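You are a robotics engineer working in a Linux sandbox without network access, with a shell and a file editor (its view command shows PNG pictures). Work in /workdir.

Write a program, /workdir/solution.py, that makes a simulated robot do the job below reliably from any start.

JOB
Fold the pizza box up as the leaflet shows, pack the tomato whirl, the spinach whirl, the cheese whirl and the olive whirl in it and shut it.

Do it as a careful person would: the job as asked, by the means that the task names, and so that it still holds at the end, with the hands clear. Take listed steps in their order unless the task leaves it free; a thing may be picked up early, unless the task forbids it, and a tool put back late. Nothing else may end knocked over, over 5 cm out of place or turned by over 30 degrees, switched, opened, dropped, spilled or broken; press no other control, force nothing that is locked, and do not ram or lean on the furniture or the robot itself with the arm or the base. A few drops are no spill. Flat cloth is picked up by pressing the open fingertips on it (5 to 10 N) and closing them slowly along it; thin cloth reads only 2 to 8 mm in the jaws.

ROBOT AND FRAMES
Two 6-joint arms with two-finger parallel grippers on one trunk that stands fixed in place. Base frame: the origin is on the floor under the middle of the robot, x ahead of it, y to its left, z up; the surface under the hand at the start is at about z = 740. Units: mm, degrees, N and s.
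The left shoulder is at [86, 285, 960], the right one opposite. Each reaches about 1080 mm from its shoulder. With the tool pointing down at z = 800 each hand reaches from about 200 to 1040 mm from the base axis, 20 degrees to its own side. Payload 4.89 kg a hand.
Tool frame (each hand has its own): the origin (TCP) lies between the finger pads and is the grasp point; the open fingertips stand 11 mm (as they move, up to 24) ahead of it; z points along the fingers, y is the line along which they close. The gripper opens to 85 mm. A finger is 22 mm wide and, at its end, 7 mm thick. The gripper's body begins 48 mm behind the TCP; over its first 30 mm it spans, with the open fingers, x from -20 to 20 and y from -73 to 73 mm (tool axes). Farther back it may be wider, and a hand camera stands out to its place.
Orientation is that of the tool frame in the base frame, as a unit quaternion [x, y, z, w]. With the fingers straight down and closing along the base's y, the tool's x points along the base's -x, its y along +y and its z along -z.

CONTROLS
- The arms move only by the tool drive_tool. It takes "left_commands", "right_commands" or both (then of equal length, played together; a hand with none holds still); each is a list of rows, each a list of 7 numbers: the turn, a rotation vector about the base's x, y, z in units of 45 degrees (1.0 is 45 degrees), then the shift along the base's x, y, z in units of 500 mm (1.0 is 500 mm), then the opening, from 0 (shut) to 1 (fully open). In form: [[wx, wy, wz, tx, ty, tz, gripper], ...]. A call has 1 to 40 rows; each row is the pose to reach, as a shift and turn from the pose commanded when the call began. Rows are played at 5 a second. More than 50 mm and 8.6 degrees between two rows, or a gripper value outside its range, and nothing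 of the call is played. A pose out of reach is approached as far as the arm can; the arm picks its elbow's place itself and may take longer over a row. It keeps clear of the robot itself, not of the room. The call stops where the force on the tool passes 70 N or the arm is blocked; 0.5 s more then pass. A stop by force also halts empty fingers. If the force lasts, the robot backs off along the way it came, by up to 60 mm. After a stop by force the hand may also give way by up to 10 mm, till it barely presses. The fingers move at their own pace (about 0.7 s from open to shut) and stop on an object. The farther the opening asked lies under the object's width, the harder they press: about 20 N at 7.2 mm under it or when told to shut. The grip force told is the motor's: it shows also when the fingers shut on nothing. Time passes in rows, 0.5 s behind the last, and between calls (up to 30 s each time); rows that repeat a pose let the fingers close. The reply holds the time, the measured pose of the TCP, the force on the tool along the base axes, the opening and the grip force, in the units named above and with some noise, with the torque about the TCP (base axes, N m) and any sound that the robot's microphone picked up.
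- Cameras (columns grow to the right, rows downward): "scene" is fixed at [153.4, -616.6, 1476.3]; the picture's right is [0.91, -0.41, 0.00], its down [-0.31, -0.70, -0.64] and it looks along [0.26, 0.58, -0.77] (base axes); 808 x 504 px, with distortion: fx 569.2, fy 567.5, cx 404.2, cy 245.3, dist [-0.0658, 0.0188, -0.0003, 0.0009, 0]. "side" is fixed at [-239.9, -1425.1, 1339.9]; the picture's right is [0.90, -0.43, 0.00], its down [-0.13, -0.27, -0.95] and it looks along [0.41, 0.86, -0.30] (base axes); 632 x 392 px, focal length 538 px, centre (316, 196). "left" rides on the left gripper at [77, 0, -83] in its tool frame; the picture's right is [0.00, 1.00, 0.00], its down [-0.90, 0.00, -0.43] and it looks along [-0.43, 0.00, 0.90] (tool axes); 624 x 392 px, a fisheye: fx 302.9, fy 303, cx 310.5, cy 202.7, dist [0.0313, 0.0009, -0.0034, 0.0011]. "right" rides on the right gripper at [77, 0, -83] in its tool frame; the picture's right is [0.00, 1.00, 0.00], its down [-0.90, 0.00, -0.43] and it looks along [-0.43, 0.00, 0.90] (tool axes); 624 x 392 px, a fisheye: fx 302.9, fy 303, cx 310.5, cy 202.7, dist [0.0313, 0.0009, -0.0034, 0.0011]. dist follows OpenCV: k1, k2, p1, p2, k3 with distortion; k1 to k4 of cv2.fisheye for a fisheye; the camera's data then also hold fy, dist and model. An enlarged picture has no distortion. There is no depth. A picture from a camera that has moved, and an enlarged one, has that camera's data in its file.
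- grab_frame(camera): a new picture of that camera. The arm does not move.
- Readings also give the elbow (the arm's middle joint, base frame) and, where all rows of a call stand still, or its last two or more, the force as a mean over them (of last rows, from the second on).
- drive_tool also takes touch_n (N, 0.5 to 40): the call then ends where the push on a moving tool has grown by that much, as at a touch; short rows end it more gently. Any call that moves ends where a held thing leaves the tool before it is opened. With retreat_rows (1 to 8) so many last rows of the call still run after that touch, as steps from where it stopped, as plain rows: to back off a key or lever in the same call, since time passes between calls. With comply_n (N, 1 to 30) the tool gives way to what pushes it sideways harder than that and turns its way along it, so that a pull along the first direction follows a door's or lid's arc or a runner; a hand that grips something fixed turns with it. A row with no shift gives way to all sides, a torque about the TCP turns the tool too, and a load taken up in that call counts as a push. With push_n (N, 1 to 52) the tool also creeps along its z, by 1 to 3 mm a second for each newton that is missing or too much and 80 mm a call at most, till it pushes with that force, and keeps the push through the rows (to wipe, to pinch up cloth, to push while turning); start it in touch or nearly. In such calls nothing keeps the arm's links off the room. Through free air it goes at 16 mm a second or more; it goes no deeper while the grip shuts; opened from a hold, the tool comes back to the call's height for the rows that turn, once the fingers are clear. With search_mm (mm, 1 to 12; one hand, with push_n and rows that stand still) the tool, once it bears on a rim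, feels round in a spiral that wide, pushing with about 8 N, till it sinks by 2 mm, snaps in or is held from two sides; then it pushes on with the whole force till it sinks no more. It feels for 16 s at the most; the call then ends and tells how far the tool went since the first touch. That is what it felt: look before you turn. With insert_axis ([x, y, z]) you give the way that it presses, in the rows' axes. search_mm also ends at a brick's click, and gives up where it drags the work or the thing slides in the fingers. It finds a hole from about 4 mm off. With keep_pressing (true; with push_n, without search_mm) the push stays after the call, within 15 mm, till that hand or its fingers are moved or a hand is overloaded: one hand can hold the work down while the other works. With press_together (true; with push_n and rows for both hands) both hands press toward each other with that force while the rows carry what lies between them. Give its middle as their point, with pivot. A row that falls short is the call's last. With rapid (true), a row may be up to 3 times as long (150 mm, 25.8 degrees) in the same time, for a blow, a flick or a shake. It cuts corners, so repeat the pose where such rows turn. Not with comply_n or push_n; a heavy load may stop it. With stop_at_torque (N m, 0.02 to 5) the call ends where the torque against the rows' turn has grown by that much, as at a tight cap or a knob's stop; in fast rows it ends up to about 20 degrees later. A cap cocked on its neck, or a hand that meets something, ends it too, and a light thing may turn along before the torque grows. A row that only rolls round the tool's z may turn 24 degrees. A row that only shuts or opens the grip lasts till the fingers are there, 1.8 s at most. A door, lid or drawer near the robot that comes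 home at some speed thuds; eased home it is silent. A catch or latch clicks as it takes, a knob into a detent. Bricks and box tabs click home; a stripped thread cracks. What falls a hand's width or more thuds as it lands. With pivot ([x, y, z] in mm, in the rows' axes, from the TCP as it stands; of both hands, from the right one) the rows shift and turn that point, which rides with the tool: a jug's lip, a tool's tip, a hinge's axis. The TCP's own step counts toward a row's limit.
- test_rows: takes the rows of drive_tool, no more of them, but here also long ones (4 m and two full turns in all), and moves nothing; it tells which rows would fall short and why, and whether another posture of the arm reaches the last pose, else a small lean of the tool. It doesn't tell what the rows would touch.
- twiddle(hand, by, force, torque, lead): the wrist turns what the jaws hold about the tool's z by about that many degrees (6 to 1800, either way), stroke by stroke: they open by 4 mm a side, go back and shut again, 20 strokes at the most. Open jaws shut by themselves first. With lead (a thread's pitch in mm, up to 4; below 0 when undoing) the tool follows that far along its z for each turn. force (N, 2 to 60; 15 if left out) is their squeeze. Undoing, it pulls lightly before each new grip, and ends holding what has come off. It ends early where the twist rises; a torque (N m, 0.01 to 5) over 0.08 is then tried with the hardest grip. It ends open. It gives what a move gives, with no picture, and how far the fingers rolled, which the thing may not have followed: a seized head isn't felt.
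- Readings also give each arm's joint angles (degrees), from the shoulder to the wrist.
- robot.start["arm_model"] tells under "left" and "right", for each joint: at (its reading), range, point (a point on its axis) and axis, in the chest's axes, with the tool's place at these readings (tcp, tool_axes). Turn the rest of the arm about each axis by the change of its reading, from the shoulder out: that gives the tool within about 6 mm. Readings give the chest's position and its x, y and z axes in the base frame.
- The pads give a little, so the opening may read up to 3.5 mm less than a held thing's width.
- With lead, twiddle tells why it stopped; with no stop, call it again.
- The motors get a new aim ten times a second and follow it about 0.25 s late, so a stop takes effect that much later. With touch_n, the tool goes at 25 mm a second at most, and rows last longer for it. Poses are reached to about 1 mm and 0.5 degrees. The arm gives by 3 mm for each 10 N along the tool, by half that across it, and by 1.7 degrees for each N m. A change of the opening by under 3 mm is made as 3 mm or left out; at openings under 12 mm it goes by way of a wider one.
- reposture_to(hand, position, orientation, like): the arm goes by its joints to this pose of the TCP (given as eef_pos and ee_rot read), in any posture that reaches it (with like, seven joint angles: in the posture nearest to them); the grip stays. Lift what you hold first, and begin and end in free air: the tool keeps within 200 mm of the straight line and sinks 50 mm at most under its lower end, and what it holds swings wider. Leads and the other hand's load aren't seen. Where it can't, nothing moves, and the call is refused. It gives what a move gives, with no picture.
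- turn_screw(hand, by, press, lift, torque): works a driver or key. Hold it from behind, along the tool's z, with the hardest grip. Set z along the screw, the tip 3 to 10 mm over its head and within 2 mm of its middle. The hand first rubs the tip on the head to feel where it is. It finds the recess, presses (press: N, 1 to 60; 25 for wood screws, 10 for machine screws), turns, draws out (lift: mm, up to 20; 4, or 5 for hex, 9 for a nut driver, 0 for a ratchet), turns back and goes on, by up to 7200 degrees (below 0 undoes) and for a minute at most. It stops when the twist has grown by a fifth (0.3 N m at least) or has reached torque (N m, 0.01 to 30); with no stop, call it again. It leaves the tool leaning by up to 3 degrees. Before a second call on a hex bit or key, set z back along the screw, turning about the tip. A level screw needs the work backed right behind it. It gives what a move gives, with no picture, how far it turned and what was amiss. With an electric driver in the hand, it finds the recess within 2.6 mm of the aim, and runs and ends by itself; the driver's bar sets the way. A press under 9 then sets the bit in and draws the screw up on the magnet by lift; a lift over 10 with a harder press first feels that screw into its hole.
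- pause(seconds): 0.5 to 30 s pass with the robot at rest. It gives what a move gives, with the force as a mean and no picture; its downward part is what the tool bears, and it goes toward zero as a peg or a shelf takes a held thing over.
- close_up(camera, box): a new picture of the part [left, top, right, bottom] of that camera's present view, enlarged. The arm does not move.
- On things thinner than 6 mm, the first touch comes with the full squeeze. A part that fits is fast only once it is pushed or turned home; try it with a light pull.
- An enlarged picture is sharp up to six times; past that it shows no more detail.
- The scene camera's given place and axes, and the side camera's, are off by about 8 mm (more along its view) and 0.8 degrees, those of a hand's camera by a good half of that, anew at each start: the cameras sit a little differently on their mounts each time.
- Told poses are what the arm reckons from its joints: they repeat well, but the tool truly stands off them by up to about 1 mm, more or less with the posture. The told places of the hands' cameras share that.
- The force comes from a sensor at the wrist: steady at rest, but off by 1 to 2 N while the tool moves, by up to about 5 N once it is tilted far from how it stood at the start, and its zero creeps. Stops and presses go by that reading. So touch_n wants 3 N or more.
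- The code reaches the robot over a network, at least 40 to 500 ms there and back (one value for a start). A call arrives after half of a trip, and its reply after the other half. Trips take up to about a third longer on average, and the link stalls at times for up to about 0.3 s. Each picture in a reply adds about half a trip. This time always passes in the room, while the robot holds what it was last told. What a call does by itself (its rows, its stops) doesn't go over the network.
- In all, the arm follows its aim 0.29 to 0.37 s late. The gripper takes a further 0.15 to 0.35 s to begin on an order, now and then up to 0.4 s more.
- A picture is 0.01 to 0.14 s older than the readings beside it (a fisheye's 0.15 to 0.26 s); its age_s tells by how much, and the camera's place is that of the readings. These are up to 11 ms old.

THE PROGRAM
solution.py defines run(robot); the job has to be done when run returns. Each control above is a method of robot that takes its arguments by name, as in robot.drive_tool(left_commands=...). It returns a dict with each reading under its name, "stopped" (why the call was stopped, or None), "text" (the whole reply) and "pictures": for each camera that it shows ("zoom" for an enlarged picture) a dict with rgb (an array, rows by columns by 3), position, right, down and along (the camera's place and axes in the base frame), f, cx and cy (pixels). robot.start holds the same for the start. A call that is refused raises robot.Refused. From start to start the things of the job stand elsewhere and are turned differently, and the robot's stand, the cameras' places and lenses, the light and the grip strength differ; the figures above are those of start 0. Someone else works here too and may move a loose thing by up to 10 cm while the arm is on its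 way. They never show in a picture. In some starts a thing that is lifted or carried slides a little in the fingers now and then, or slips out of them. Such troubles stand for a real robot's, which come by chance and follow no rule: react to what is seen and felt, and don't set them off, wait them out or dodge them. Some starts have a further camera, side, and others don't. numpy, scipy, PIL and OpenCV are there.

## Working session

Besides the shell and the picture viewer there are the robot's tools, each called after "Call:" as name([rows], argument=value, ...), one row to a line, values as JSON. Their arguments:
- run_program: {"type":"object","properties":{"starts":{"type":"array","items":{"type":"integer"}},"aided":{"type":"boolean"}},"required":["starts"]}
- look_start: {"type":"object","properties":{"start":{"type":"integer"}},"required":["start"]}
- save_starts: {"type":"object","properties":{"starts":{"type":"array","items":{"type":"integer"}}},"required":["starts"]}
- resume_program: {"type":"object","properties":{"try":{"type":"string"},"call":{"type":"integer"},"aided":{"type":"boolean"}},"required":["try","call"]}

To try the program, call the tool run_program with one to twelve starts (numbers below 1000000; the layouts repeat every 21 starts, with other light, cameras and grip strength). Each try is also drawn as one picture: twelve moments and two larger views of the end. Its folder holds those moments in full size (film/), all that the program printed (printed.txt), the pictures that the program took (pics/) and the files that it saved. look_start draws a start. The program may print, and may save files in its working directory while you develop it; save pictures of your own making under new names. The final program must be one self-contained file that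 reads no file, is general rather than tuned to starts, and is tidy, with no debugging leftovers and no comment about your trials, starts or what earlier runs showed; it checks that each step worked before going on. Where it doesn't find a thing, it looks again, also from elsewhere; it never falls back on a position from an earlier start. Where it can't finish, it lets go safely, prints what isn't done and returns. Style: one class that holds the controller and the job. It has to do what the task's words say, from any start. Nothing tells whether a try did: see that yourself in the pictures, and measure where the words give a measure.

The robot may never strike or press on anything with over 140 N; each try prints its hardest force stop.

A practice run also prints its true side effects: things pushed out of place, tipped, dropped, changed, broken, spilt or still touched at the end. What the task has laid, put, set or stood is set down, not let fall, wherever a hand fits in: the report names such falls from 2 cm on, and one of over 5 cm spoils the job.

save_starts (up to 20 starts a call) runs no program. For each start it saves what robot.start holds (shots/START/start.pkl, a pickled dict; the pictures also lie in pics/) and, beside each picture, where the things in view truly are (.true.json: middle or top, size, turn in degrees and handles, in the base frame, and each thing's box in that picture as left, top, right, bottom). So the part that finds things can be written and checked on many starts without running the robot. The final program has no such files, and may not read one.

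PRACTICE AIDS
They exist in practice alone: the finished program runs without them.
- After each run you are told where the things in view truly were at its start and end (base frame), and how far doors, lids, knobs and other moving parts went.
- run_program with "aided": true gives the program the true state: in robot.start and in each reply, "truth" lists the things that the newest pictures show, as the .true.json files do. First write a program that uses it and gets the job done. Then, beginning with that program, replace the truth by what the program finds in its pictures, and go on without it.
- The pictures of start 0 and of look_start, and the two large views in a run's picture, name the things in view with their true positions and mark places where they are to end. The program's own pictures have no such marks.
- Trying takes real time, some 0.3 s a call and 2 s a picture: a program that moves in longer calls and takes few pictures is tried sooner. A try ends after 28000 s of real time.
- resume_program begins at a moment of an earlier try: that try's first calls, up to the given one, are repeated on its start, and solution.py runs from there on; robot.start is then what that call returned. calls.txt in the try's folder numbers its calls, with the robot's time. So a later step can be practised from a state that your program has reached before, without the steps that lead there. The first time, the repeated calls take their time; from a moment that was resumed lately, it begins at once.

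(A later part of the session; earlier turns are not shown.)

```bash
cd /workdir; cat src/c_plan.py src/d_vision.py src/d_wfind.py
```

```text
    # ---------------------------------------------------------------- reach and room

    @staticmethod
    def tracks(plan):
        """The TCP positions and axes of each hand in a plan, side by side, and its widest opening."""
        ways, done = {plan.holder: [plan.hold]} if plan.holder else {}, 1
        for move in plan.moves:
            count = max(len(move.left), len(move.right))
            for hand in HANDS:
                added = list(getattr(move, hand))
                if added or hand in ways:
                    earlier = ways.get(hand) or added[:1]
                    ways[hand] = padded(padded(earlier, done) + added, done + count)
            done += count
        return {hand: (np.array([way.point - way.axes @ way.at for way in track]), np.array([way.axes for way in track]),
                       max(way.grip for way in track)) for hand, track in ways.items()}

    @staticmethod
    def placed(tracks, places):
        """Tracks in the base frame, with the box at each of the places (x, y, yaw)."""
        frames = Rotation.from_euler('z', places[:, 2:], degrees=True).as_matrix()[:, None]
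        origins = np.column_stack([places[:, :2], np.full(len(places), TABLE)])[:, None]
        return {hand: (origins + (frames @ tcp[..., None])[..., 0], frames @ axes, opening)
                for hand, (tcp, axes, opening) in tracks.items()}

    @staticmethod
    def gap(centres, radii, other_centres, other_radii):
        """The least gap between two sets of balls, for each pose."""
        squares = (dot(centres, centres)[..., :, None] + dot(other_centres, other_centres)[..., None, :]
                   - 2 * centres @ np.swapaxes(other_centres, -1, -2))
        return (np.sqrt(np.abs(squares)) - radii[:, None] - other_radii).min((-1, -2))

    def wall_limit(self, heading, table_end=0):
        """The direction along the table to its left, where a wall may stand, and how far the left arm may go that way."""
        start, along = self.robot.start, turn(Z, heading) @ Y
        posture = self.posture('left', vec(*start['left_eef_pos']), Rotation.from_quat(start['left_ee_rot']).as_matrix())
        return along, max(table_end + 10, posture.housing @ along + 42, ARM_BASE['left'] @ along + 60)

    def stretch(self, tracks):
        """For each pose, a cost for coming near an arm's limits or the wall."""
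        along, limit = self.wall
        postures = [self.posture(hand, tcp, axes) for hand, (tcp, axes, _) in tracks.items()]
        return sum(shortfall(arm.slack, 30) + 3 * shortfall(limit - 42 - arm.housing @ along, 15) for arm in postures)

    def crowding(self, tracks, points=None):
        """For each pose, a cost for the arms coming near each other or the points."""
        balls = [self.balls(hand, *track) for hand, track in tracks.items()]
        cost = 3 * shortfall(self.gap(*balls[0], *balls[1]), 20) if len(balls) == 2 else 0
        return cost if points is None else cost + sum(3 * shortfall(self.gap(*arm, points, 0), 20) for arm in balls)

    def ratings(self, step, angles, places, stride=1, thorough=True):
        """Every way of choosing for a step, with its cost at each place of the box: for reach, room and preference."""
        for picks in product(*map(enumerate, step.choices.values())):
            ranks, values = zip(*picks)
            choices = dict(zip(step.choices, values))
            tracks = self.placed({hand: (tcp[::stride], axes[::stride], grip) for hand, (tcp, axes, grip)
                                  in self.tracks(step.planner(angles, **choices)).items()}, places)
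            crowding = self.crowding(tracks).max(1) if thorough and len(tracks) == 2 else 0
            yield choices, 2 * sum(ranks) + self.stretch(tracks).max(1) + crowding

    def choose(self, step, places=None):
        """The choices with which a step has the most reach and room."""
        places = np.array([self.place()]) if places is None else places
        return min(self.ratings(step, self.state, places), key=lambda rating: rating[1].max())[0]

    def travel(self, **goals):
        """Takes hands to their goals in the base frame, together or in turn, at the height that leaves the most room."""
        def over(way, height):
            return raised(way, max(0, TABLE + height - way.point[2]))

        def cost(route):
            poses, total = {hand: [(*self.aimed[hand], self.stands[hand].grip)] for hand in HANDS}, 0
            for move in route:
                rows = self.rows(move)
                count = max(map(len, rows.values()))
                poses = {hand: rows.get(hand) or poses[hand][-1:] * count for hand in HANDS}
                tracks = {hand: [np.array(part) for part in zip(*poses[hand])] for hand in HANDS}
                tracks = {hand: (tcp, axes, grips.max()) for hand, (tcp, axes, grips) in tracks.items()}
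                total += count + self.crowding(tracks).sum()
                moving = {hand: tracks[hand] for hand in rows}
                total += self.stretch(moving).sum() + sum(self.crowding({hand: moving[hand]}, box).sum() for hand in moving)
            return total

        box = self.rim_points(self.state)[1, ::2]
        orders = [[goals]] + ([[[hand], [OTHER[hand]]] for hand in HANDS] if len(goals) == 2 else [])
        routes = [[Move(**{hand: [over(self.stands[hand], height), over(goals[hand], height), goals[hand]] for hand in group})
                   for group in order] for height in (90, 150, 220, 290) for order in orders]
        for move in min(routes, key=cost):
            self.go(move)
        self.aimed.update({hand: self.pose(hand) for hand in goals if hand in self.adrift})
        self.adrift -= set(goals)

    def lookout(self, hand, target, height, swivel=0):
        """A pose from which a hand's camera sees a place on the table, leaning back and keeping off the wall as need be."""
        home = unit((ARM_BASE[hand] - target) * (X + Y))

        def rated(shift, lean):
            axes = turn(np.cross(Z, home), lean) @ tool(np.degrees(np.arctan2(home[1], home[0])) + swivel)
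            tip = target - shift * self.wall[0] - height / cos(lean) * axes[:, 2] + 20 * axes[:, 0]
            return self.stretch({hand: (tip - axes @ TIP, axes, 0)}) + (shift + lean) / 10, Way(tip, axes)

        return min((rated(*pick) for pick in product(range(0, 301, 25), (0, 10, 20, 30))), key=lambda rating: rating[0])[1]

    def box_lookout(self, hand, hold=None, above=90, swivel=0):
        """The lookout over a hand's own end of the box, clear of the other hand's hold."""
        axes, origin = self.box_frame()
        rim = (self.rim_points(self.state)[1] - origin) @ axes
        along = max(70 if hand == 'left' else 170, END[hand] * hold.point[1] + 140 if hold else 0)
        top = max(50, rim[END[hand] * rim[:, 1] > along - 150, 2].max())
        way = self.lookout(hand, origin + END[hand] * along * axes[:, 1], top + above, swivel)
        return way._replace(grip=SOFT_GRIP) if self.holds_whirl(hand) else way

    # ---------------------------------------------------------------- the box in the pictures

    @staticmethod
    def sample_rims(spacing=5.):
        """Points round every panel of the flat blank, and the panel that each belongs to."""
        points, owners = [], []
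        for index, panel in enumerate(PANELS.values()):
            corners = np.array([(x, y, 0.) for x, y in panel.outline])
            for a, b in zip(corners, np.roll(corners, -1, 0)):
                count = int(np.ceil(np.linalg.norm(b - a) / spacing))
                points += list(np.linspace(a, b, count, endpoint=False))
                owners += [index] * count
        return np.array(points), np.array(owners)

    def rim_points(self, state):
        """The rim points on the card's two faces, in the base frame. While the lid is held flat, the rest tips up."""
        angles = {**state, 'floor': state['back wall'] if self.hold and self.hold.point[1] < -LID else 0}
        axes, shifts = (np.array(part)[self.rim_panel] for part in zip(*(panel_frame(name, angles) for name in PANELS)))
        outer = np.einsum('nij,nj->ni', axes, self.rim) + shifts
        box_axes, origin = self.box_frame([state[name] for name in PLACE])
        return origin + np.stack([outer, outer + CARD * axes[..., 2]]) @ box_axes.T

    @staticmethod
    def camera_pose(camera, data, state):
        """A camera's place and axes, corrected for how it sits on its mount."""
        mount = np.array([state[camera, i] for i in range(6)])
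        axes = np.array([data['right'], data['down'], data['along']], float).T
        return data['position'] + axes @ mount[:3], axes @ turn(mount[3:])

    def project(self, view, points, state=None):
        data = view.data
        position, axes = self.camera_pose(view.camera, data, state or self.state)
        x, y, z = np.moveaxis((points - position) @ axes, -1, 0)
        k = data.get('dist', np.zeros(5))
        if data.get('model') == 'fisheye':
            radius = np.hypot(x, y) + 1e-9
            angle = np.minimum(np.arctan2(radius, z), 1.7)
            scale = angle * np.polyval([*k[3::-1], 1], angle ** 2) / radius
            a, b = x * scale, y * scale
        else:
            a, b = np.clip([x, y] / np.maximum(z, 1), -1.5, 1.5)
            square = a * a + b * b
            scale = np.polyval([k[4], k[1], k[0], 1], square)
            a, b = (a * scale + 2 * k[2] * a * b + k[3] * (square + 2 * a * a),
                    b * scale + 2 * k[3] * a * b + k[2] * (square + 2 * b * b))
        return np.stack([data['f'] * a + data['cx'], data.get('fy', data['f']) * b + data['cy']], -1)

    @staticmethod
    def sample(image, pixels, outside=0.):
        return map_coordinates(image, [pixels[..., 1], pixels[..., 0]], order=1, cval=outside)

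    @staticmethod
    def colour_cast(colours):
        """The colour in which a camera shows the grey table, which fills most of its first picture."""
        tint = np.log(colours[:, 0] / colours[:, 2])
        grey = colours[np.abs(tint - np.percentile(tint, 40)) < .04]
        return np.median(grey / grey[:, 1:2], 0)

    def make_view(self, camera, data):
        """Marks how much like card each pixel's colour is, and which pixels the arms leave free."""
        rgb = cv2.GaussianBlur(data['rgb'].astype(np.float32), (0, 0), .6) + 4
        dark = rgb.max(2) < .3 * np.percentile(rgb.max(2), 90)
        rgb /= self.white.setdefault(camera, self.colour_cast(rgb[~dark]))
        tint = np.log(rgb[..., 0] / rgb[..., 2])
        card = np.clip(tint / CARD_TINT, 0, 1)
        seen = (~dark | (cv2.blur(card, (5, 5)) > .6)).astype(np.uint8)
        view = View(camera, data, rgb, tint, card, seen)
        position, axes = self.camera_pose(camera, data, self.state)
        ring = np.linspace(0, 360, 16, endpoint=False)[:, None]
        for hand in HANDS:
            tcp, tool_axes = self.pose(hand)
            whirl = [(tcp + 12 * tool_axes[:, 2], 33)] if self.holds_whirl(hand) else []
            for centre, radius in (*zip(*self.balls(hand, tcp, tool_axes, self.reading[hand + '_opening'])), *whirl):
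                ray = centre - position
                if ray @ axes[:, 2] > radius:
                    right = unit(np.cross(axes[:, 1], ray))
                    circle = centre + (radius + 2) * (cos(ring) * right + sin(ring) * np.cross(unit(ray), right))
                    cv2.fillPoly(seen, [self.project(view, circle).astype(np.int32)], 0)
        return view._replace(seen=seen.astype(np.float32))

    def look(self, cameras=HANDS):
        self.views = [self.make_view(camera, self.call('grab_frame', camera=camera)['pictures'][camera]) for camera in cameras]
        return self.views

    def cover(self, view, pixels):
        """The pixels that the box covers, given where its rim points lie in the picture."""
        mask = np.zeros(view.card.shape, np.uint8)
        for face in np.round(pixels * 8).astype(np.int32):
            for outline in np.split(face, np.flatnonzero(np.diff(self.rim_panel)) + 1):
                cv2.fillPoly(mask, [outline], 1, shift=3)
        return mask

    def search(self, views, **choices):
        """Takes into the state that combination of the choices with which the box best covers the card in the pictures."""
        votes = [(2 * view.card - 1) * view.seen * ((view.data['position'][2] - TABLE) / view.data['f']) ** 2 for view in views]

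        def merit(state):
            points = self.rim_points(state)[1:]
            covered = sum(cv2.sumElems(cv2.copyTo(vote, self.cover(view, self.project(view, points, state))))[0]
                          for view, vote in zip(views, votes))
            return covered - 4 * sum(abs(state[name] - self.state[name]) for name in choices)

        self.state = max(({**self.state, **dict(zip(choices, values))} for values in product(*choices.values())), key=merit)

    def find_edges(self, view, points, reach):
        """Pairs the rim points on the box's silhouette with the card's edges, looked for up to reach pixels away."""
        pixels = self.project(view, points)
        mask = self.cover(view, pixels).astype(np.float32)
        ahead, behind = np.roll(pixels[0], -1, 0) - pixels[0], pixels[0] - np.roll(pixels[0], 1, 0)
        straight = np.flatnonzero((dot(unit(ahead), unit(behind)) > .95) & (length(ahead) > 1)
                                  & (length(points[0] - view.data['position']) > 118))
        normal = unit(ahead + behind)[straight] @ [[0, 1], [-1, 0]]
        index, normal = np.tile(straight, 2), np.vstack([normal, -normal])
        face = (dot(pixels[1, index] - pixels[0, index], normal) > 0).astype(int)
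        line = lambda offsets: pixels[face, index][:, None] + np.asarray(offsets)[:, None] * normal[:, None]
        free = ((self.sample(mask, line([2, 4, 6])).max(1) < .3)
                & (self.sample(view.seen, line([-5, -2, 2, 5])).min(1) > .9))
        index, normal, face = index[free], normal[free], face[free]
        offsets = np.arange(-reach - 4, reach + 5)
        card, seen = self.sample(view.card, line(offsets)), self.sample(view.seen, line(offsets))
        windows = np.lib.stride_tricks.sliding_window_view(card, 9, 1)
        steps = windows[..., :4].mean(2) - windows[..., 5:].mean(2)
        steps *= np.lib.stride_tricks.sliding_window_view(seen, 9, 1).min(2) > .9
        best = np.argmax(steps - .15 * np.abs(offsets[4:-4]) / reach, 1)
        rows = np.arange(len(best))
        inside, outside = windows[rows, best, :2].mean(1), windows[rows, best, 7:].mean(1)
        share = (windows[rows, best, 2:7] - outside[:, None]) / np.maximum(inside - outside, .3)[:, None]
        miss = offsets[4:-4][best] + share.sum(1) - 2.5
        return face, index, normal, dot(pixels[face, index], normal) + miss, steps[rows, best] > .55

    def fit(self, views, leeway):
        """Fits the named parts of the state, each within about its leeway, to the card's edges; returns the share found."""
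        leeway = {'blur': .5, **leeway}
        names, spread = list(leeway), np.array(list(leeway.values()))
        before = np.array([self.state[name] for name in names])
        for reach in (14, 10, 7, 5, 4, 3, 3):
            points = self.rim_points(self.state)
            edges = [self.find_edges(view, points, reach) for view in views]

            def misses(state):
                moved = self.rim_points(state)
                return np.concatenate([dot(self.project(view, moved[face, index], state), normal) + state['blur'] - target
                                       for view, (face, index, normal, target, _) in zip(views, edges)])

            miss, found = misses(self.state), np.concatenate([edge[4] for edge in edges])
            slopes = np.array([misses({**self.state, name: self.state[name] + .01}) - miss for name in names]).T / .01
            offset = np.array([self.state[name] for name in names]) - before
            change = np.zeros(len(names))
            for _ in range(4):
                weight = found / (1 + ((miss + slopes @ change) / (reach / 4)) ** 2) / 4
                variance = np.linalg.inv(slopes.T * weight @ slopes + np.diag(spread ** -2.))
                change = -variance @ (slopes.T @ (weight * miss) + offset / spread ** 2)
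            self.state.update({name: self.state[name] + step for name, step in zip(names, change)})
        return (found & (np.abs(miss) < 2.5)).sum() / (len(miss) + 10)

    def find_box(self, views, spans, step):
        """Looks for the box within the spans (x, y, yaw) round its last place, from coarse to fine."""
        spans, step = vec(*spans), vec(step, step, step / 3)
        while step[0] > 4:
            counts = np.ceil(spans / step)
            self.search(views, **{name: self.state[name] + np.arange(-count, count + 1) * size
                                  for name, count, size in zip(PLACE, counts, step)})
            spans, step = step, step / 2

    def find_table_edge(self, views, origin, headings):
        """An edge of the table near a point on it, as a heading and a distance from the base: a long, sharp drop in light."""
        depths, sideways = np.arange(-480, -30, 3.), np.arange(-400, 401, 16.)
        best, edge = 0, None
        for heading in headings:
            inward, along, _ = turn(Z, heading).T
            votes = 0
            for view in views:
                pixels = self.project(view, origin + depths[:, None, None] * inward + sideways[:, None] * along)
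                light = self.sample(view.rgb[..., 2], pixels, 1.)
                bare = self.sample(view.seen * (view.card < .5), pixels) > .9
                drop = 1 - light[:-3] / light[3:]
                drop -= np.maximum(np.abs(np.roll(drop, -4, 0)), 0)
                votes = np.maximum(votes, np.clip(drop * 5, 0, 1) * bare[3:] * bare[:-3])
            votes = np.convolve(votes.sum(1), np.ones(3) / 3, 'same')
            if votes.max() > best:
                best, edge = votes.max(), (heading, origin @ inward + depths[votes.argmax()] + 4.5)
        return edge if best > 9 else None

    def find_whirls(self, view, height=ON_BOARD):
        """The whirls in a picture, by name: round, more orange than what lies about them, and of their filling's hue."""
        pitch, steps = 1.5, np.arange(-220, 221)
        camera = self.camera_pose(view.camera, view.data, self.state)[0]
        points = camera * (X + Y) + TABLE * Z + pitch * (steps[:, None, None] * X + steps[:, None] * Y)
        slant = length((points - camera)[..., :2]) / (camera[2] - TABLE)
        low, middle, top = (self.project(view, points + (height + rise) * Z) for rise in (-7, 0, 7))
        radius = pitch * np.hypot(*np.mgrid[-26:27, -26:27])

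        def mean(image, inner, outer):
            ring = (inner <= radius) & (radius <= outer)
            return cv2.filter2D(image.astype(np.float32), -1, ring / ring.sum())

        dough = np.log(view.rgb[..., 0]) + 2 * np.clip(view.tint, 0, .7)
        dough = np.min([cv2.morphologyEx(self.sample(dough, pixels), cv2.MORPH_CLOSE, np.ones((3, 3))) for pixels in (low, top)], 0)
        contrast = ((mean(dough, 21, 25) - mean(dough, 29, 33)) * (mean(self.sample(view.tint, middle) > .52, 0, 24) > .75)
                    * (mean(self.sample(view.seen, middle), 0, 24) > .8) * (slant < np.where(self.inside(points), .9, 1.6)))
        colours = np.stack([self.sample(view.rgb[..., i], top, 4.) for i in range(3)], -1)
        logs = np.log(colours)
        richness = logs[..., 0] - logs[..., 2] + length(logs - cv2.GaussianBlur(logs, (0, 0), 3))
        found = {}
        while contrast.max() > .2:
            centre = points[np.unravel_index(contrast.argmax(), contrast.shape)]
            distance = length(points - centre)
            hue = -np.diff(np.log(colours[distance < 16].mean(0)))
            name = min(HUES, key=lambda kind: length(HUES[kind] - hue))
            if np.median(richness[distance < 16]) > .77 and (contrast.max() > .55 or self.inside(centre)):
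                found.setdefault(name, centre)
            contrast[distance < 48] = 0
        return found

    def in_box_frame(self, points):
        axes, origin = self.box_frame()
        return (points - origin) @ axes

    def inside(self, points):
        return np.abs(self.in_box_frame(points))[..., :2].max(-1) < 62
```

```bash
cd /workdir; cat src/e_steps.py
```

```text
    # ---------------------------------------------------------------- the plans for the folds

    @staticmethod
    def hold_at(hand, x, y, swing):
        """The pose in which a hand holds the blank down, leaning to its own end and swung toward the robot."""
        return Way(vec(x, y, 2.2), turn(Z, END[hand] * swing) @ tool(90 * END[hand], 0, 20 * END[hand]), HEEL,
                   force=HOLDING_FORCE, step=8)

    @staticmethod
    def take_edge(hand, push, squeeze):
        """Moves that feel how high the card lies and then, just clear of the table, feel for its edge."""
        beside, on_card = raised(push(out=8), .8, 8), raised(push(out=-62), CARD - TIP_CLEARANCE, 3)._replace(force=5 * Z)
        feel = [Move(**{hand: [raised(on_card, 100), raised(on_card, 8), on_card]}, feels=True)] if beside.point[2] < 2 else []
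        over = [raised(on_card, 10)] if feel else [raised(beside, 100)]
        return feel + [Move(**{hand: [*over, raised(beside, 12), beside, raised(push(out=2), .6, 4), push(step=2),
                                      push(squeeze=squeeze, step=2.5)]}, feels=True, leeway=.6 * squeeze)]

    def plan_fold(self, name, edges, top, pause, angles, hand, lean, swing):
        """Lifts a panel by friction on its edge, then bends it over far enough to stay up once it has sprung back."""
        panel, holder, (edge, held_at) = PANELS[name], OTHER[hand], edges[hand]
        axes = tool(180, -lean) if panel.outward[1] else tool(90 * END[hand], 0, lean * END[hand])
        at = leading(axes, -panel.outward - Z)
        bending = CREASE_TORQUE / (edge @ panel.outward - panel.crease)
        start, rest = angles[name] - 4 if angles[name] > 9 else 0, .6 * top - (2 if pause > 4 else 10)

        def push(angle=start, out=0, squeeze=0, bend=0, step=40):
            point, turned = on_panel(name, edge + out * panel.outward + TIP_CLEARANCE * Z, {name: angle})
            return Way(point, axes, at, force=turned @ (squeeze * panel.outward - bend * bending * Z), step=step)

        lift = [push(angle, 0, 18 - angle / 25, min(1, (angle - start) / 22)) for angle in np.arange(start + 5, 81, 5)]
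        over = [push(angle, -6.5, bend=.75) for angle in np.arange(top, 85, -7)[::-1]]
        back = [push(angle, -6.5) for angle in (*np.linspace(top, rest + 8, 5), rest + 4, rest, rest - 4)]
        away = push(rest - 20, 5)
        return Plan(holder, self.hold_at(holder, 0, held_at, swing), [
            *self.take_edge(hand, push, 18), Move(**{hand: lift + over}, pause=pause),
            Move(**{hand: [*back, away, raised(away, 80)]})])

    def plan_ear(self, flank, hand, top, angles, lean, swing):
        """Sweeps an ear round its upright crease into the box."""
        name, holder = f"{flank} {'front' if hand == 'left' else 'back'} ear", OTHER[hand]
        axes = tool(90 * END[hand], -lean)

        def push(angle):
            height = np.interp(angle, (60, 100), (18, 2))
            point, turned = on_panel(name, vec(FLANKS[flank] * (SIDE + height), END[hand] * (EAR + 38), 0),
                                     {**angles, name: angle})
            inward = turned @ Z
            return Way(point - inward * ((FINGER_CORNERS - TIP) @ axes.T @ inward).max(), axes)

        return Plan(holder, self.hold_at(holder, 0, 62 * END[holder], swing), [
            Move(**{hand: [raised(push(-25), 80), *map(push, [-25, -12, *np.linspace(0, top, 11)])]}, pause=5),
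            Move(**{hand: [*map(push, np.linspace(top, 62, 6)), raised(push(62), 90)]})])

    def plan_wall(self, name, hand, width, radius, top, dwell, squeeze, held_at, angles, flank, lean, swing):
        """Raises the front or the back wall by friction on a side edge of what hangs on it, and eases it back."""
        holder, end, outward = OTHER[hand], END[hand], FLANKS[flank] * X
        axes = tool(180, 0, end * lean)
        at = leading(axes, -outward - Z)
        start = angles[name] - 3 if angles[name] > 8 else 0

        def push(angle=start, out=0, squeeze=0, bend=0, step=40):
            point, turned = on_panel(name, (width + out) * outward + (FRONT + radius) * end * Y + TIP_CLEARANCE * Z, {name: angle})
            return Way(point, axes, at, force=turned @ (squeeze * outward - bend * CREASE_TORQUE / radius * Z), step=step)

        yielding = radius ** 2 / 48000 * np.sqrt(top - start)
        up = [push(angle, -yielding * np.sqrt((angle - start) / (top - start)), squeeze, min(1, (angle - start) / 25))
              for angle in np.arange(top, start, -4)[::-1]]
        up += [push(top, -yielding - .35 * row, squeeze, 1) for row in range(dwell)]
        down = [push(top * (1 - .4 * t), -yielding - .35 * dwell, squeeze, .87 * (1 - t)) for t in np.arange(1, 7) / 6]
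        away = push(.6 * top, 10)
        return Plan(holder, self.hold_at(holder, 0, held_at, swing), [
            *self.take_edge(hand, push, squeeze), Move(**{hand: up}, leeway=12),
            Move(**{hand: [*down, away, raised(away, 80)]})])

    def plan_lid_back(self, angles, flank, lean, swing):
        """Stands the back wall and the lid up with a finger that slants in under a wing."""
        outward = FLANKS[flank] * X
        axes = tool(180, 30 * FLANKS[flank], -lean)

        start = max(min(10.5, angles['back wall']), angles['back wall'] - 12)
        under = min(20, (175 * sin(start) - 13) / cos(30))

        def lift(angle, out=0, step=40):
            point, _ = on_panel('back wall', (116.7 + out) * outward - (BACK + 175) * Y, {'back wall': angle})
            return Way(point, axes, leading(axes, Y - outward) - under * Z, step=step)

        return Plan('left', self.hold_at('left', 0, -62, swing), [
            Move(right=[raised(lift(start, 22), 80), raised(lift(start, 22), 10), lift(start, 22, 8), lift(start, 0, 6),
                        *map(lift, np.linspace(start, 97, 20))], pause=1.5, leeway=12),
            Move(right=[*map(lift, np.linspace(97, 36, 12)), lift(36, 22), raised(lift(36, 22), 80)])])

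    def plan_roll(self, angles, flank, swing):
        """Bends the inner wall over the ears, pinches it home, lifting so that its tabs clear the floor, and presses them in."""
        side = FLANKS[flank]
        over, inside = tool(90, 11 * side), tool(-90, -13 * side, -22)
        sole = leading(over, -Y - Z) + 8 * X

        def bend(y, z, force=0 * Z, step=40):
            return Way(vec(43 * side, y, z), over, sole, force=force, step=step)

        def arc(angle):
            return 93 - 54.5 * sin(angle), 49 + 54.5 * cos(angle) + 1.5 * sin(angle)

        def back_up(y, z, force=0 * Z, tilt=35, step=40):
            return Way(vec(-43 * side, y, z), tool(90, 0, tilt), force=force, step=step)

        def inner(y, z, force=0 * Z, step=40):
            return Way(vec(-43 * side, y, z), inside, TOE, force=force, step=step)

        def tuck(push, lift, radius, *folds):
            angles = dict(zip(('front wall', 'wall top', 'inner wall'), folds))
            point, turned = on_panel('inner wall', (PANELS['inner wall'].crease + radius) * Y, angles)
            return inner(*point[1:], turned @ (lift * Y - push * Z), 6)

        def pinch(*stages, leeway):
            pushes = [tuck(*stage) for stage in stages]
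            return Move([back_up(88 + 48 * cos(stage[3]), 50.5, 6 * Z - push.force[1] * (Y + .7 * Z))
                         for stage, push in zip(stages, pushes)], pushes, leeway=leeway)

        def stand_up(angle, rise=0):
            point, turned = on_panel('front wall', vec(-43 * side, FRONT + 38 + rise, 0), {'front wall': angle})
            return Way(point, tool(90, 0, 35), TOE, force=-4 * (angle > angles['front wall']) * turned @ Z, step=8)

        bent = min(85, angles['wall top'] + angles['inner wall'])
        hold = self.hold_at('right', 0, -62, swing)
        take_over = [raised(hold, 68), inner(0, 105)]
        if bent < 25:
            y, z = arc(35)
            bending = [
                Move(left=[bend(182, 120), bend(182, 48), bend(y + 33, z - 2, step=15), bend(y + 4, z, 3 * (Y + Z), 8),
                           bend(y - 11, z, 3 * Y + 5 * Z, 6), *(bend(*arc(a), vec(0, -2, 4.5 / sin(a)), 6) for a in range(35, 86, 10))]),
                Move(right=[*take_over, inner(55, 80), inner(55, 61, 4 * Z, 6)], leeway=15),
                Move(left=[bend(40, 72), bend(100, 78), back_up(106, 72), back_up(99, 57), back_up(95, 52, 2 * Y + 3 * Z, step=4)])]
        else:
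            beside = stand_up(30)._replace(point=vec(-43 * side, 160, 22), step=40)
            bending = [
                Move(left=[raised(beside, 100), beside, *map(stand_up, range(32, 89, 8)), stand_up(90, 18),
                           back_up(90, 50.5, 4 * Y + 16 * Z, 28, 3)]),
                Move(right=[*take_over, inner(arc(bent)[0] + 10, 105), *(inner(*arc(a) + vec(10, 10), step=8) for a in (bent, 85)),
                            inner(55, 61, 4 * Z, 6)], leeway=15)]
        return Plan('right', hold, [
            *bending,
            pinch((6, 0, 33, 84, 76, 38), (7, 0, 36, 85, 76, 52), (8, 0, 39, 88, 76, 66), leeway=18),
            pinch((11, 4, 38, 89, 74, 81), (15, 7, 33, 90, 68, 99), (22, 10, 28, 90, 66, 114), leeway=25),
            Move(left=[back_up(88, 50.5, vec(0, 22, force), tilt, 2) for tilt, force in ((22, 28), (12, 36))],
                 right=[tuck(24, lift, 28, 90, top, 180 - top) for lift, top in ((5, 72), (0, 82))]),
            Move(left=[back_up(88, 50.5, 32 * Z, 12)], right=[tuck(0, 0, 28, 90, 90, 90), inner(50, 24, step=10), inner(20, 40)]),
            Move(left=[back_up(88, 51, 36 * Z, 0)]),
            Move(left=[back_up(88, 70, tilt=0), back_up(120, 150, tilt=0)], right=[inner(20, 60), inner(-60, 150)])])

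    def plan_lid_down(self, angles, lean, swing):
        """Lays the lid back on the table, where its wings and its flap can be creased."""
        def press(angle, force=0, step=20):
            point, _ = on_panel('lid', vec(0, -LID - 100, CARD), {'back wall': angle})
            return Way(point, tool(-90, -lean), leading(tool(-90, -lean), -Y - Z), force=force * Z, step=step)

        start = angles['back wall'] + angles['lid'] + 8
        return Plan('left', self.hold_at('left', 0, -62, swing), [
            Move(right=[raised(press(start), 70), *map(press, np.linspace(start, 6, 8)), press(0, 20, 6)], pause=6),
            Move(right=[press(5), press(10), press(15), press(25), raised(press(25), 80)])])

    def plan_lid_up(self, angles, flank, swing):
        """Takes the lid by a wing, stands the back wall up and sets the lid's crease a little."""
        side, name = FLANKS[flank], flank + ' wing'

        def pinch(back, lid, wing=75, grip=0, out=0):
            point, _ = on_panel(name, vec(side * (WING + 22 + out), -LID - 70, CARD / 2), {'back wall': back, 'lid': lid, name: wing})
            tilt = back + lid
            axes = turn(X, -tilt) @ turn(Y, side * (90 - wing)) @ turn(X, tilt) @ tool(-90, 0, np.interp(tilt, (0, 90), (-15, 35)))
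            return Way(point, axes, 14 * Z, grip, step=40 if out else 15)

        start, rest = (angles['back wall'], angles['lid'], angles[name] + 10), (42, 12, 60)
        hold = Way(vec(-25 * side, 50, 2.2), turn(Z, swing) @ tool(90, -10 * side, 25), HEEL, force=HOLDING_FORCE, step=8)
        return Plan('left', hold, [
            Move(right=[pinch(*start, 45, out) for out in (80, 25, 0)]),
            Move(right=[pinch(*start, grip) for grip in (20, 0, 0, 0, 0)]),
            Move(right=[pinch(back, 0) for back in np.linspace(start[0], 90, 9)], pause=5),
            Move(right=[pinch(88, 10), pinch(75, 22), pinch(60, 28), pinch(*rest[:2]), pinch(*rest)]),
            Move(right=[*(pinch(*rest, grip) for grip in (20, 45, 45, 45)), pinch(*rest, 45, 45), pinch(*rest, 45, 80)])])

    def plan_whirl(self, name, angles, hand, azimuth, lean, turned):
        """Takes a whirl between the fingers, softly, and brings it over a free corner of the box."""
        source = self.in_box_frame(self.whirls[name]) + (23 + 11 * sin(lean)) * Z
        gaps = length(SPOTS[:, None] - self.other_whirls(name)).min(1)
        spot = SPOTS[np.argmax(np.minimum(gaps, 55))]

        def pick(back, grip, step=40):
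            axes = turn(Z, azimuth) @ tool(0, lean)
            return Way(source - back * axes[:, 2], axes, 10 * Z, grip, step=step)

        held = pick(0, SOFT_GRIP)
        put = Way(spot + 78 * Z, turn(Z, 180 - END[hand] * turned) @ tool(0, max(0, lean - 20)), 10 * Z, SOFT_GRIP, step=30)
        return Plan(None, None, [
            Move(**{hand: [pick(90, 72)]}), Move(**{hand: [pick(45, 72)]}), Move(**{hand: [pick(0, 72, 5)]}, touch=5),
            Move(**{hand: [held] * 6}), Move(**{hand: [raised(held, 12, 6), raised(held, 56, 30)]}), Move(**{hand: [put]})])

    def plan_drag(self, angles, across, left_swing, right_swing):
        """Both hands press on the blank, far apart, so that it slides with them."""
        presses = {'left': self.hold_at('left', -30, 110, left_swing), 'right': self.hold_at('right', across, -250, right_swing)}
        return Plan(None, None, [Move(**{
            hand: [raised(way, 45), raised(way, 12), way._replace(point=way.point + .6 * Z, force=15 * Z, step=4)]
            for hand, way in presses.items()})])

    def plan_tuck(self, angles, far, lean, splay):
        """Both hands squeeze the wings in and carry the lid forward till the wings are between the sides."""
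        def squeeze(back, lid, x, force=0, step=15):
            ways = {}
            for hand in HANDS:
                sign = 1 if hand == far else -1
                point, _ = on_panel('lid', vec(sign * x, -LID - 125, CARD / 2 + 17), {'back wall': back, 'lid': lid})
                ways[hand] = Way(point, tool(180, 15 if hand == far else -splay, lean * END[hand]), TIP + 11 * sign * X,
                                 force=sign * force * X, step=step)
            return ways

        def both(*poses, touch=None):
            return Move(**{hand: [pose[hand] for pose in poses] for hand in HANDS}, touch=touch)

        def above(pose):
            return {hand: raised(way, 70) for hand, way in pose.items()}

        start = vec(angles['back wall'], angles['lid'])
        return Plan(None, None, [
            both(above(squeeze(*start, 118)), squeeze(*start, 118, step=30)),
            both(squeeze(*start, 102, step=8), squeeze(*start, 75, 6, 4)),
            both(*(squeeze(*(start + (vec(88, 42) - start) * t), 75, 6, 8) for t in np.linspace(.125, 1, 8)), touch=18),
            both(*(squeeze(88, lid, 75, 6, 6) for lid in (50, 57, 64, 70)), touch=18),
            both(squeeze(88, 70, 95, step=5), above(squeeze(88, 70, 110)))])

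    def plan_shut(self, angles, lean):
        """One hand is a shoehorn on the front wall while the other presses the lid down."""
        def horn(y, z, force=0, step=40):
            return Way(vec(0, y, z), tool(90, -lean, 20), TOE, force=force * Z, step=step)

        def press(lid, force=0):
            point, _ = on_panel('lid', vec(0, -LID - 100, 0), {'back wall': 90, 'lid': lid})
            return Way(point + 11 * abs(sin(72 - lid)) * Z, tool(-90, 0, -18), force=force * Z, step=8)

        start = min(angles['lid'], 70) - 10
        return Plan(None, None, [
            Move(left=[horn(130, 170), horn(110, 75), horn(75, 62), horn(75, 55.7, 10, 3)],
                 right=[raised(press(start), 60), raised(press(start), 60), raised(press(start), 10)]),
            Move(right=[press(lid, 3) for lid in (*np.linspace(start, 75, 5), 79, 82)], touch=20),
            Move(left=[horn(75, 57, step=3), horn(95, 60, step=8), horn(130, 130)]),
            Move(right=[press(86, 5), press(90, 5), press(91, 12)], pause=6, touch=30),
            Move(right=[raised(press(90), 10, 8), raised(press(90), 100)])])

    def folding_steps(self):
        """The leaflet's steps up to the open box."""
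        leans, swings = (0, 15, 30), (0, 30, 60)
        steps = [Step(f'{flank} side', partial(self.plan_fold, f'{flank} side', {hand: (sign * 129.8 * X, -62 * END[hand]) for hand in HANDS}, 151, 6),
                      dict(hand=HANDS[::sign], lean=leans, swing=swings), {f'{flank} side': 86, f'{flank} front ear': -13, f'{flank} back ear': -13}, {f'{flank} side': (76, 100)})
                 for flank, sign in FLANKS.items()]
        steps += [Step(f'{flank} {end} ear', partial(self.plan_ear, flank, hand, top), dict(lean=(0, 10, 20), swing=swings),
                       {f'{flank} {end} ear': rest}, {f'{flank} {end} ear': (60, 120)})
                  for end, hand, top, rest in (('back', 'right', 152, 91), ('front', 'left', 138, 82)) for flank in FLANKS]
        steps += [Step('front wall', partial(self.plan_wall, 'front wall', 'left', 77, 85, 92, 0, 11, 36),
                       dict(flank=['near', 'far'], lean=leans, swing=swings), {'front wall': 50}, {'front wall': (35, 95)}),
                  Step('inner wall', self.plan_roll, dict(flank=FLANKS, swing=swings),
                       {'front wall': 90, 'wall top': 90, 'inner wall': 90, 'far side': 89, 'near side': 89}, {'front wall': (82, 98)}, 'click',
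                       {'front wall': 45, 'wall top': 55, 'inner wall': 30}),
                  Step('back wall raised', partial(self.plan_wall, 'back wall', 'right', 116.7, 175, 50, 10, 9, -62),
                       dict(flank=['near', 'far'], lean=leans, swing=swings), {'back wall': 15}, {'back wall': (7.5, 95)}),
                  Step('back wall up', self.plan_lid_back, dict(flank=['near', 'far'], lean=(0, 15), swing=swings),
                       {'back wall': 32}, {'back wall': (22, 95)}),
                  Step('lid laid back', self.plan_lid_down, dict(lean=leans, swing=swings), {'back wall': 6, 'far wing': 0, 'near wing': 0}, {'back wall': (-5, 18)})]
        steps += [Step(f'{flank} wing', partial(self.plan_fold, f'{flank} wing', {'right': (vec(sign * 116.7, -238, 0), -170), 'left': (vec(sign * 116.7, -205, 0), -272)}, 100, 1),
                       dict(hand=HANDS[::-1], lean=leans, swing=swings), {f'{flank} wing': 46}, {f'{flank} wing': (32, 70)})
                  for flank, sign in FLANKS.items()]
        steps += [Step('flap', partial(self.plan_fold, 'flap', {'right': (-337 * Y, -170)}, 153, 6), dict(hand=['right'], lean=leans, swing=swings),
                       {'flap': 88}, {'flap': (78, 105)}),
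                  Step('lid', self.plan_lid_up, dict(flank=['near', 'far'], swing=swings), {'back wall': 40, 'lid': 10},
                       {'back wall': (28, 90)})]
        return steps

    def closing_steps(self):
        return [Step('wings in', self.plan_tuck, dict(far=HANDS[::-1], lean=(12, 24, 36, 46), splay=(15, 0)),
                     {'back wall': 90, 'lid': 57, 'far wing': 87, 'near wing': 87}, {'back wall': (80, 100), 'lid': (45, 80)}),
                Step('lid shut', self.plan_shut, dict(lean=(0, 10, 20)), {'lid': 91}, {'lid': (86, 98)})]
```

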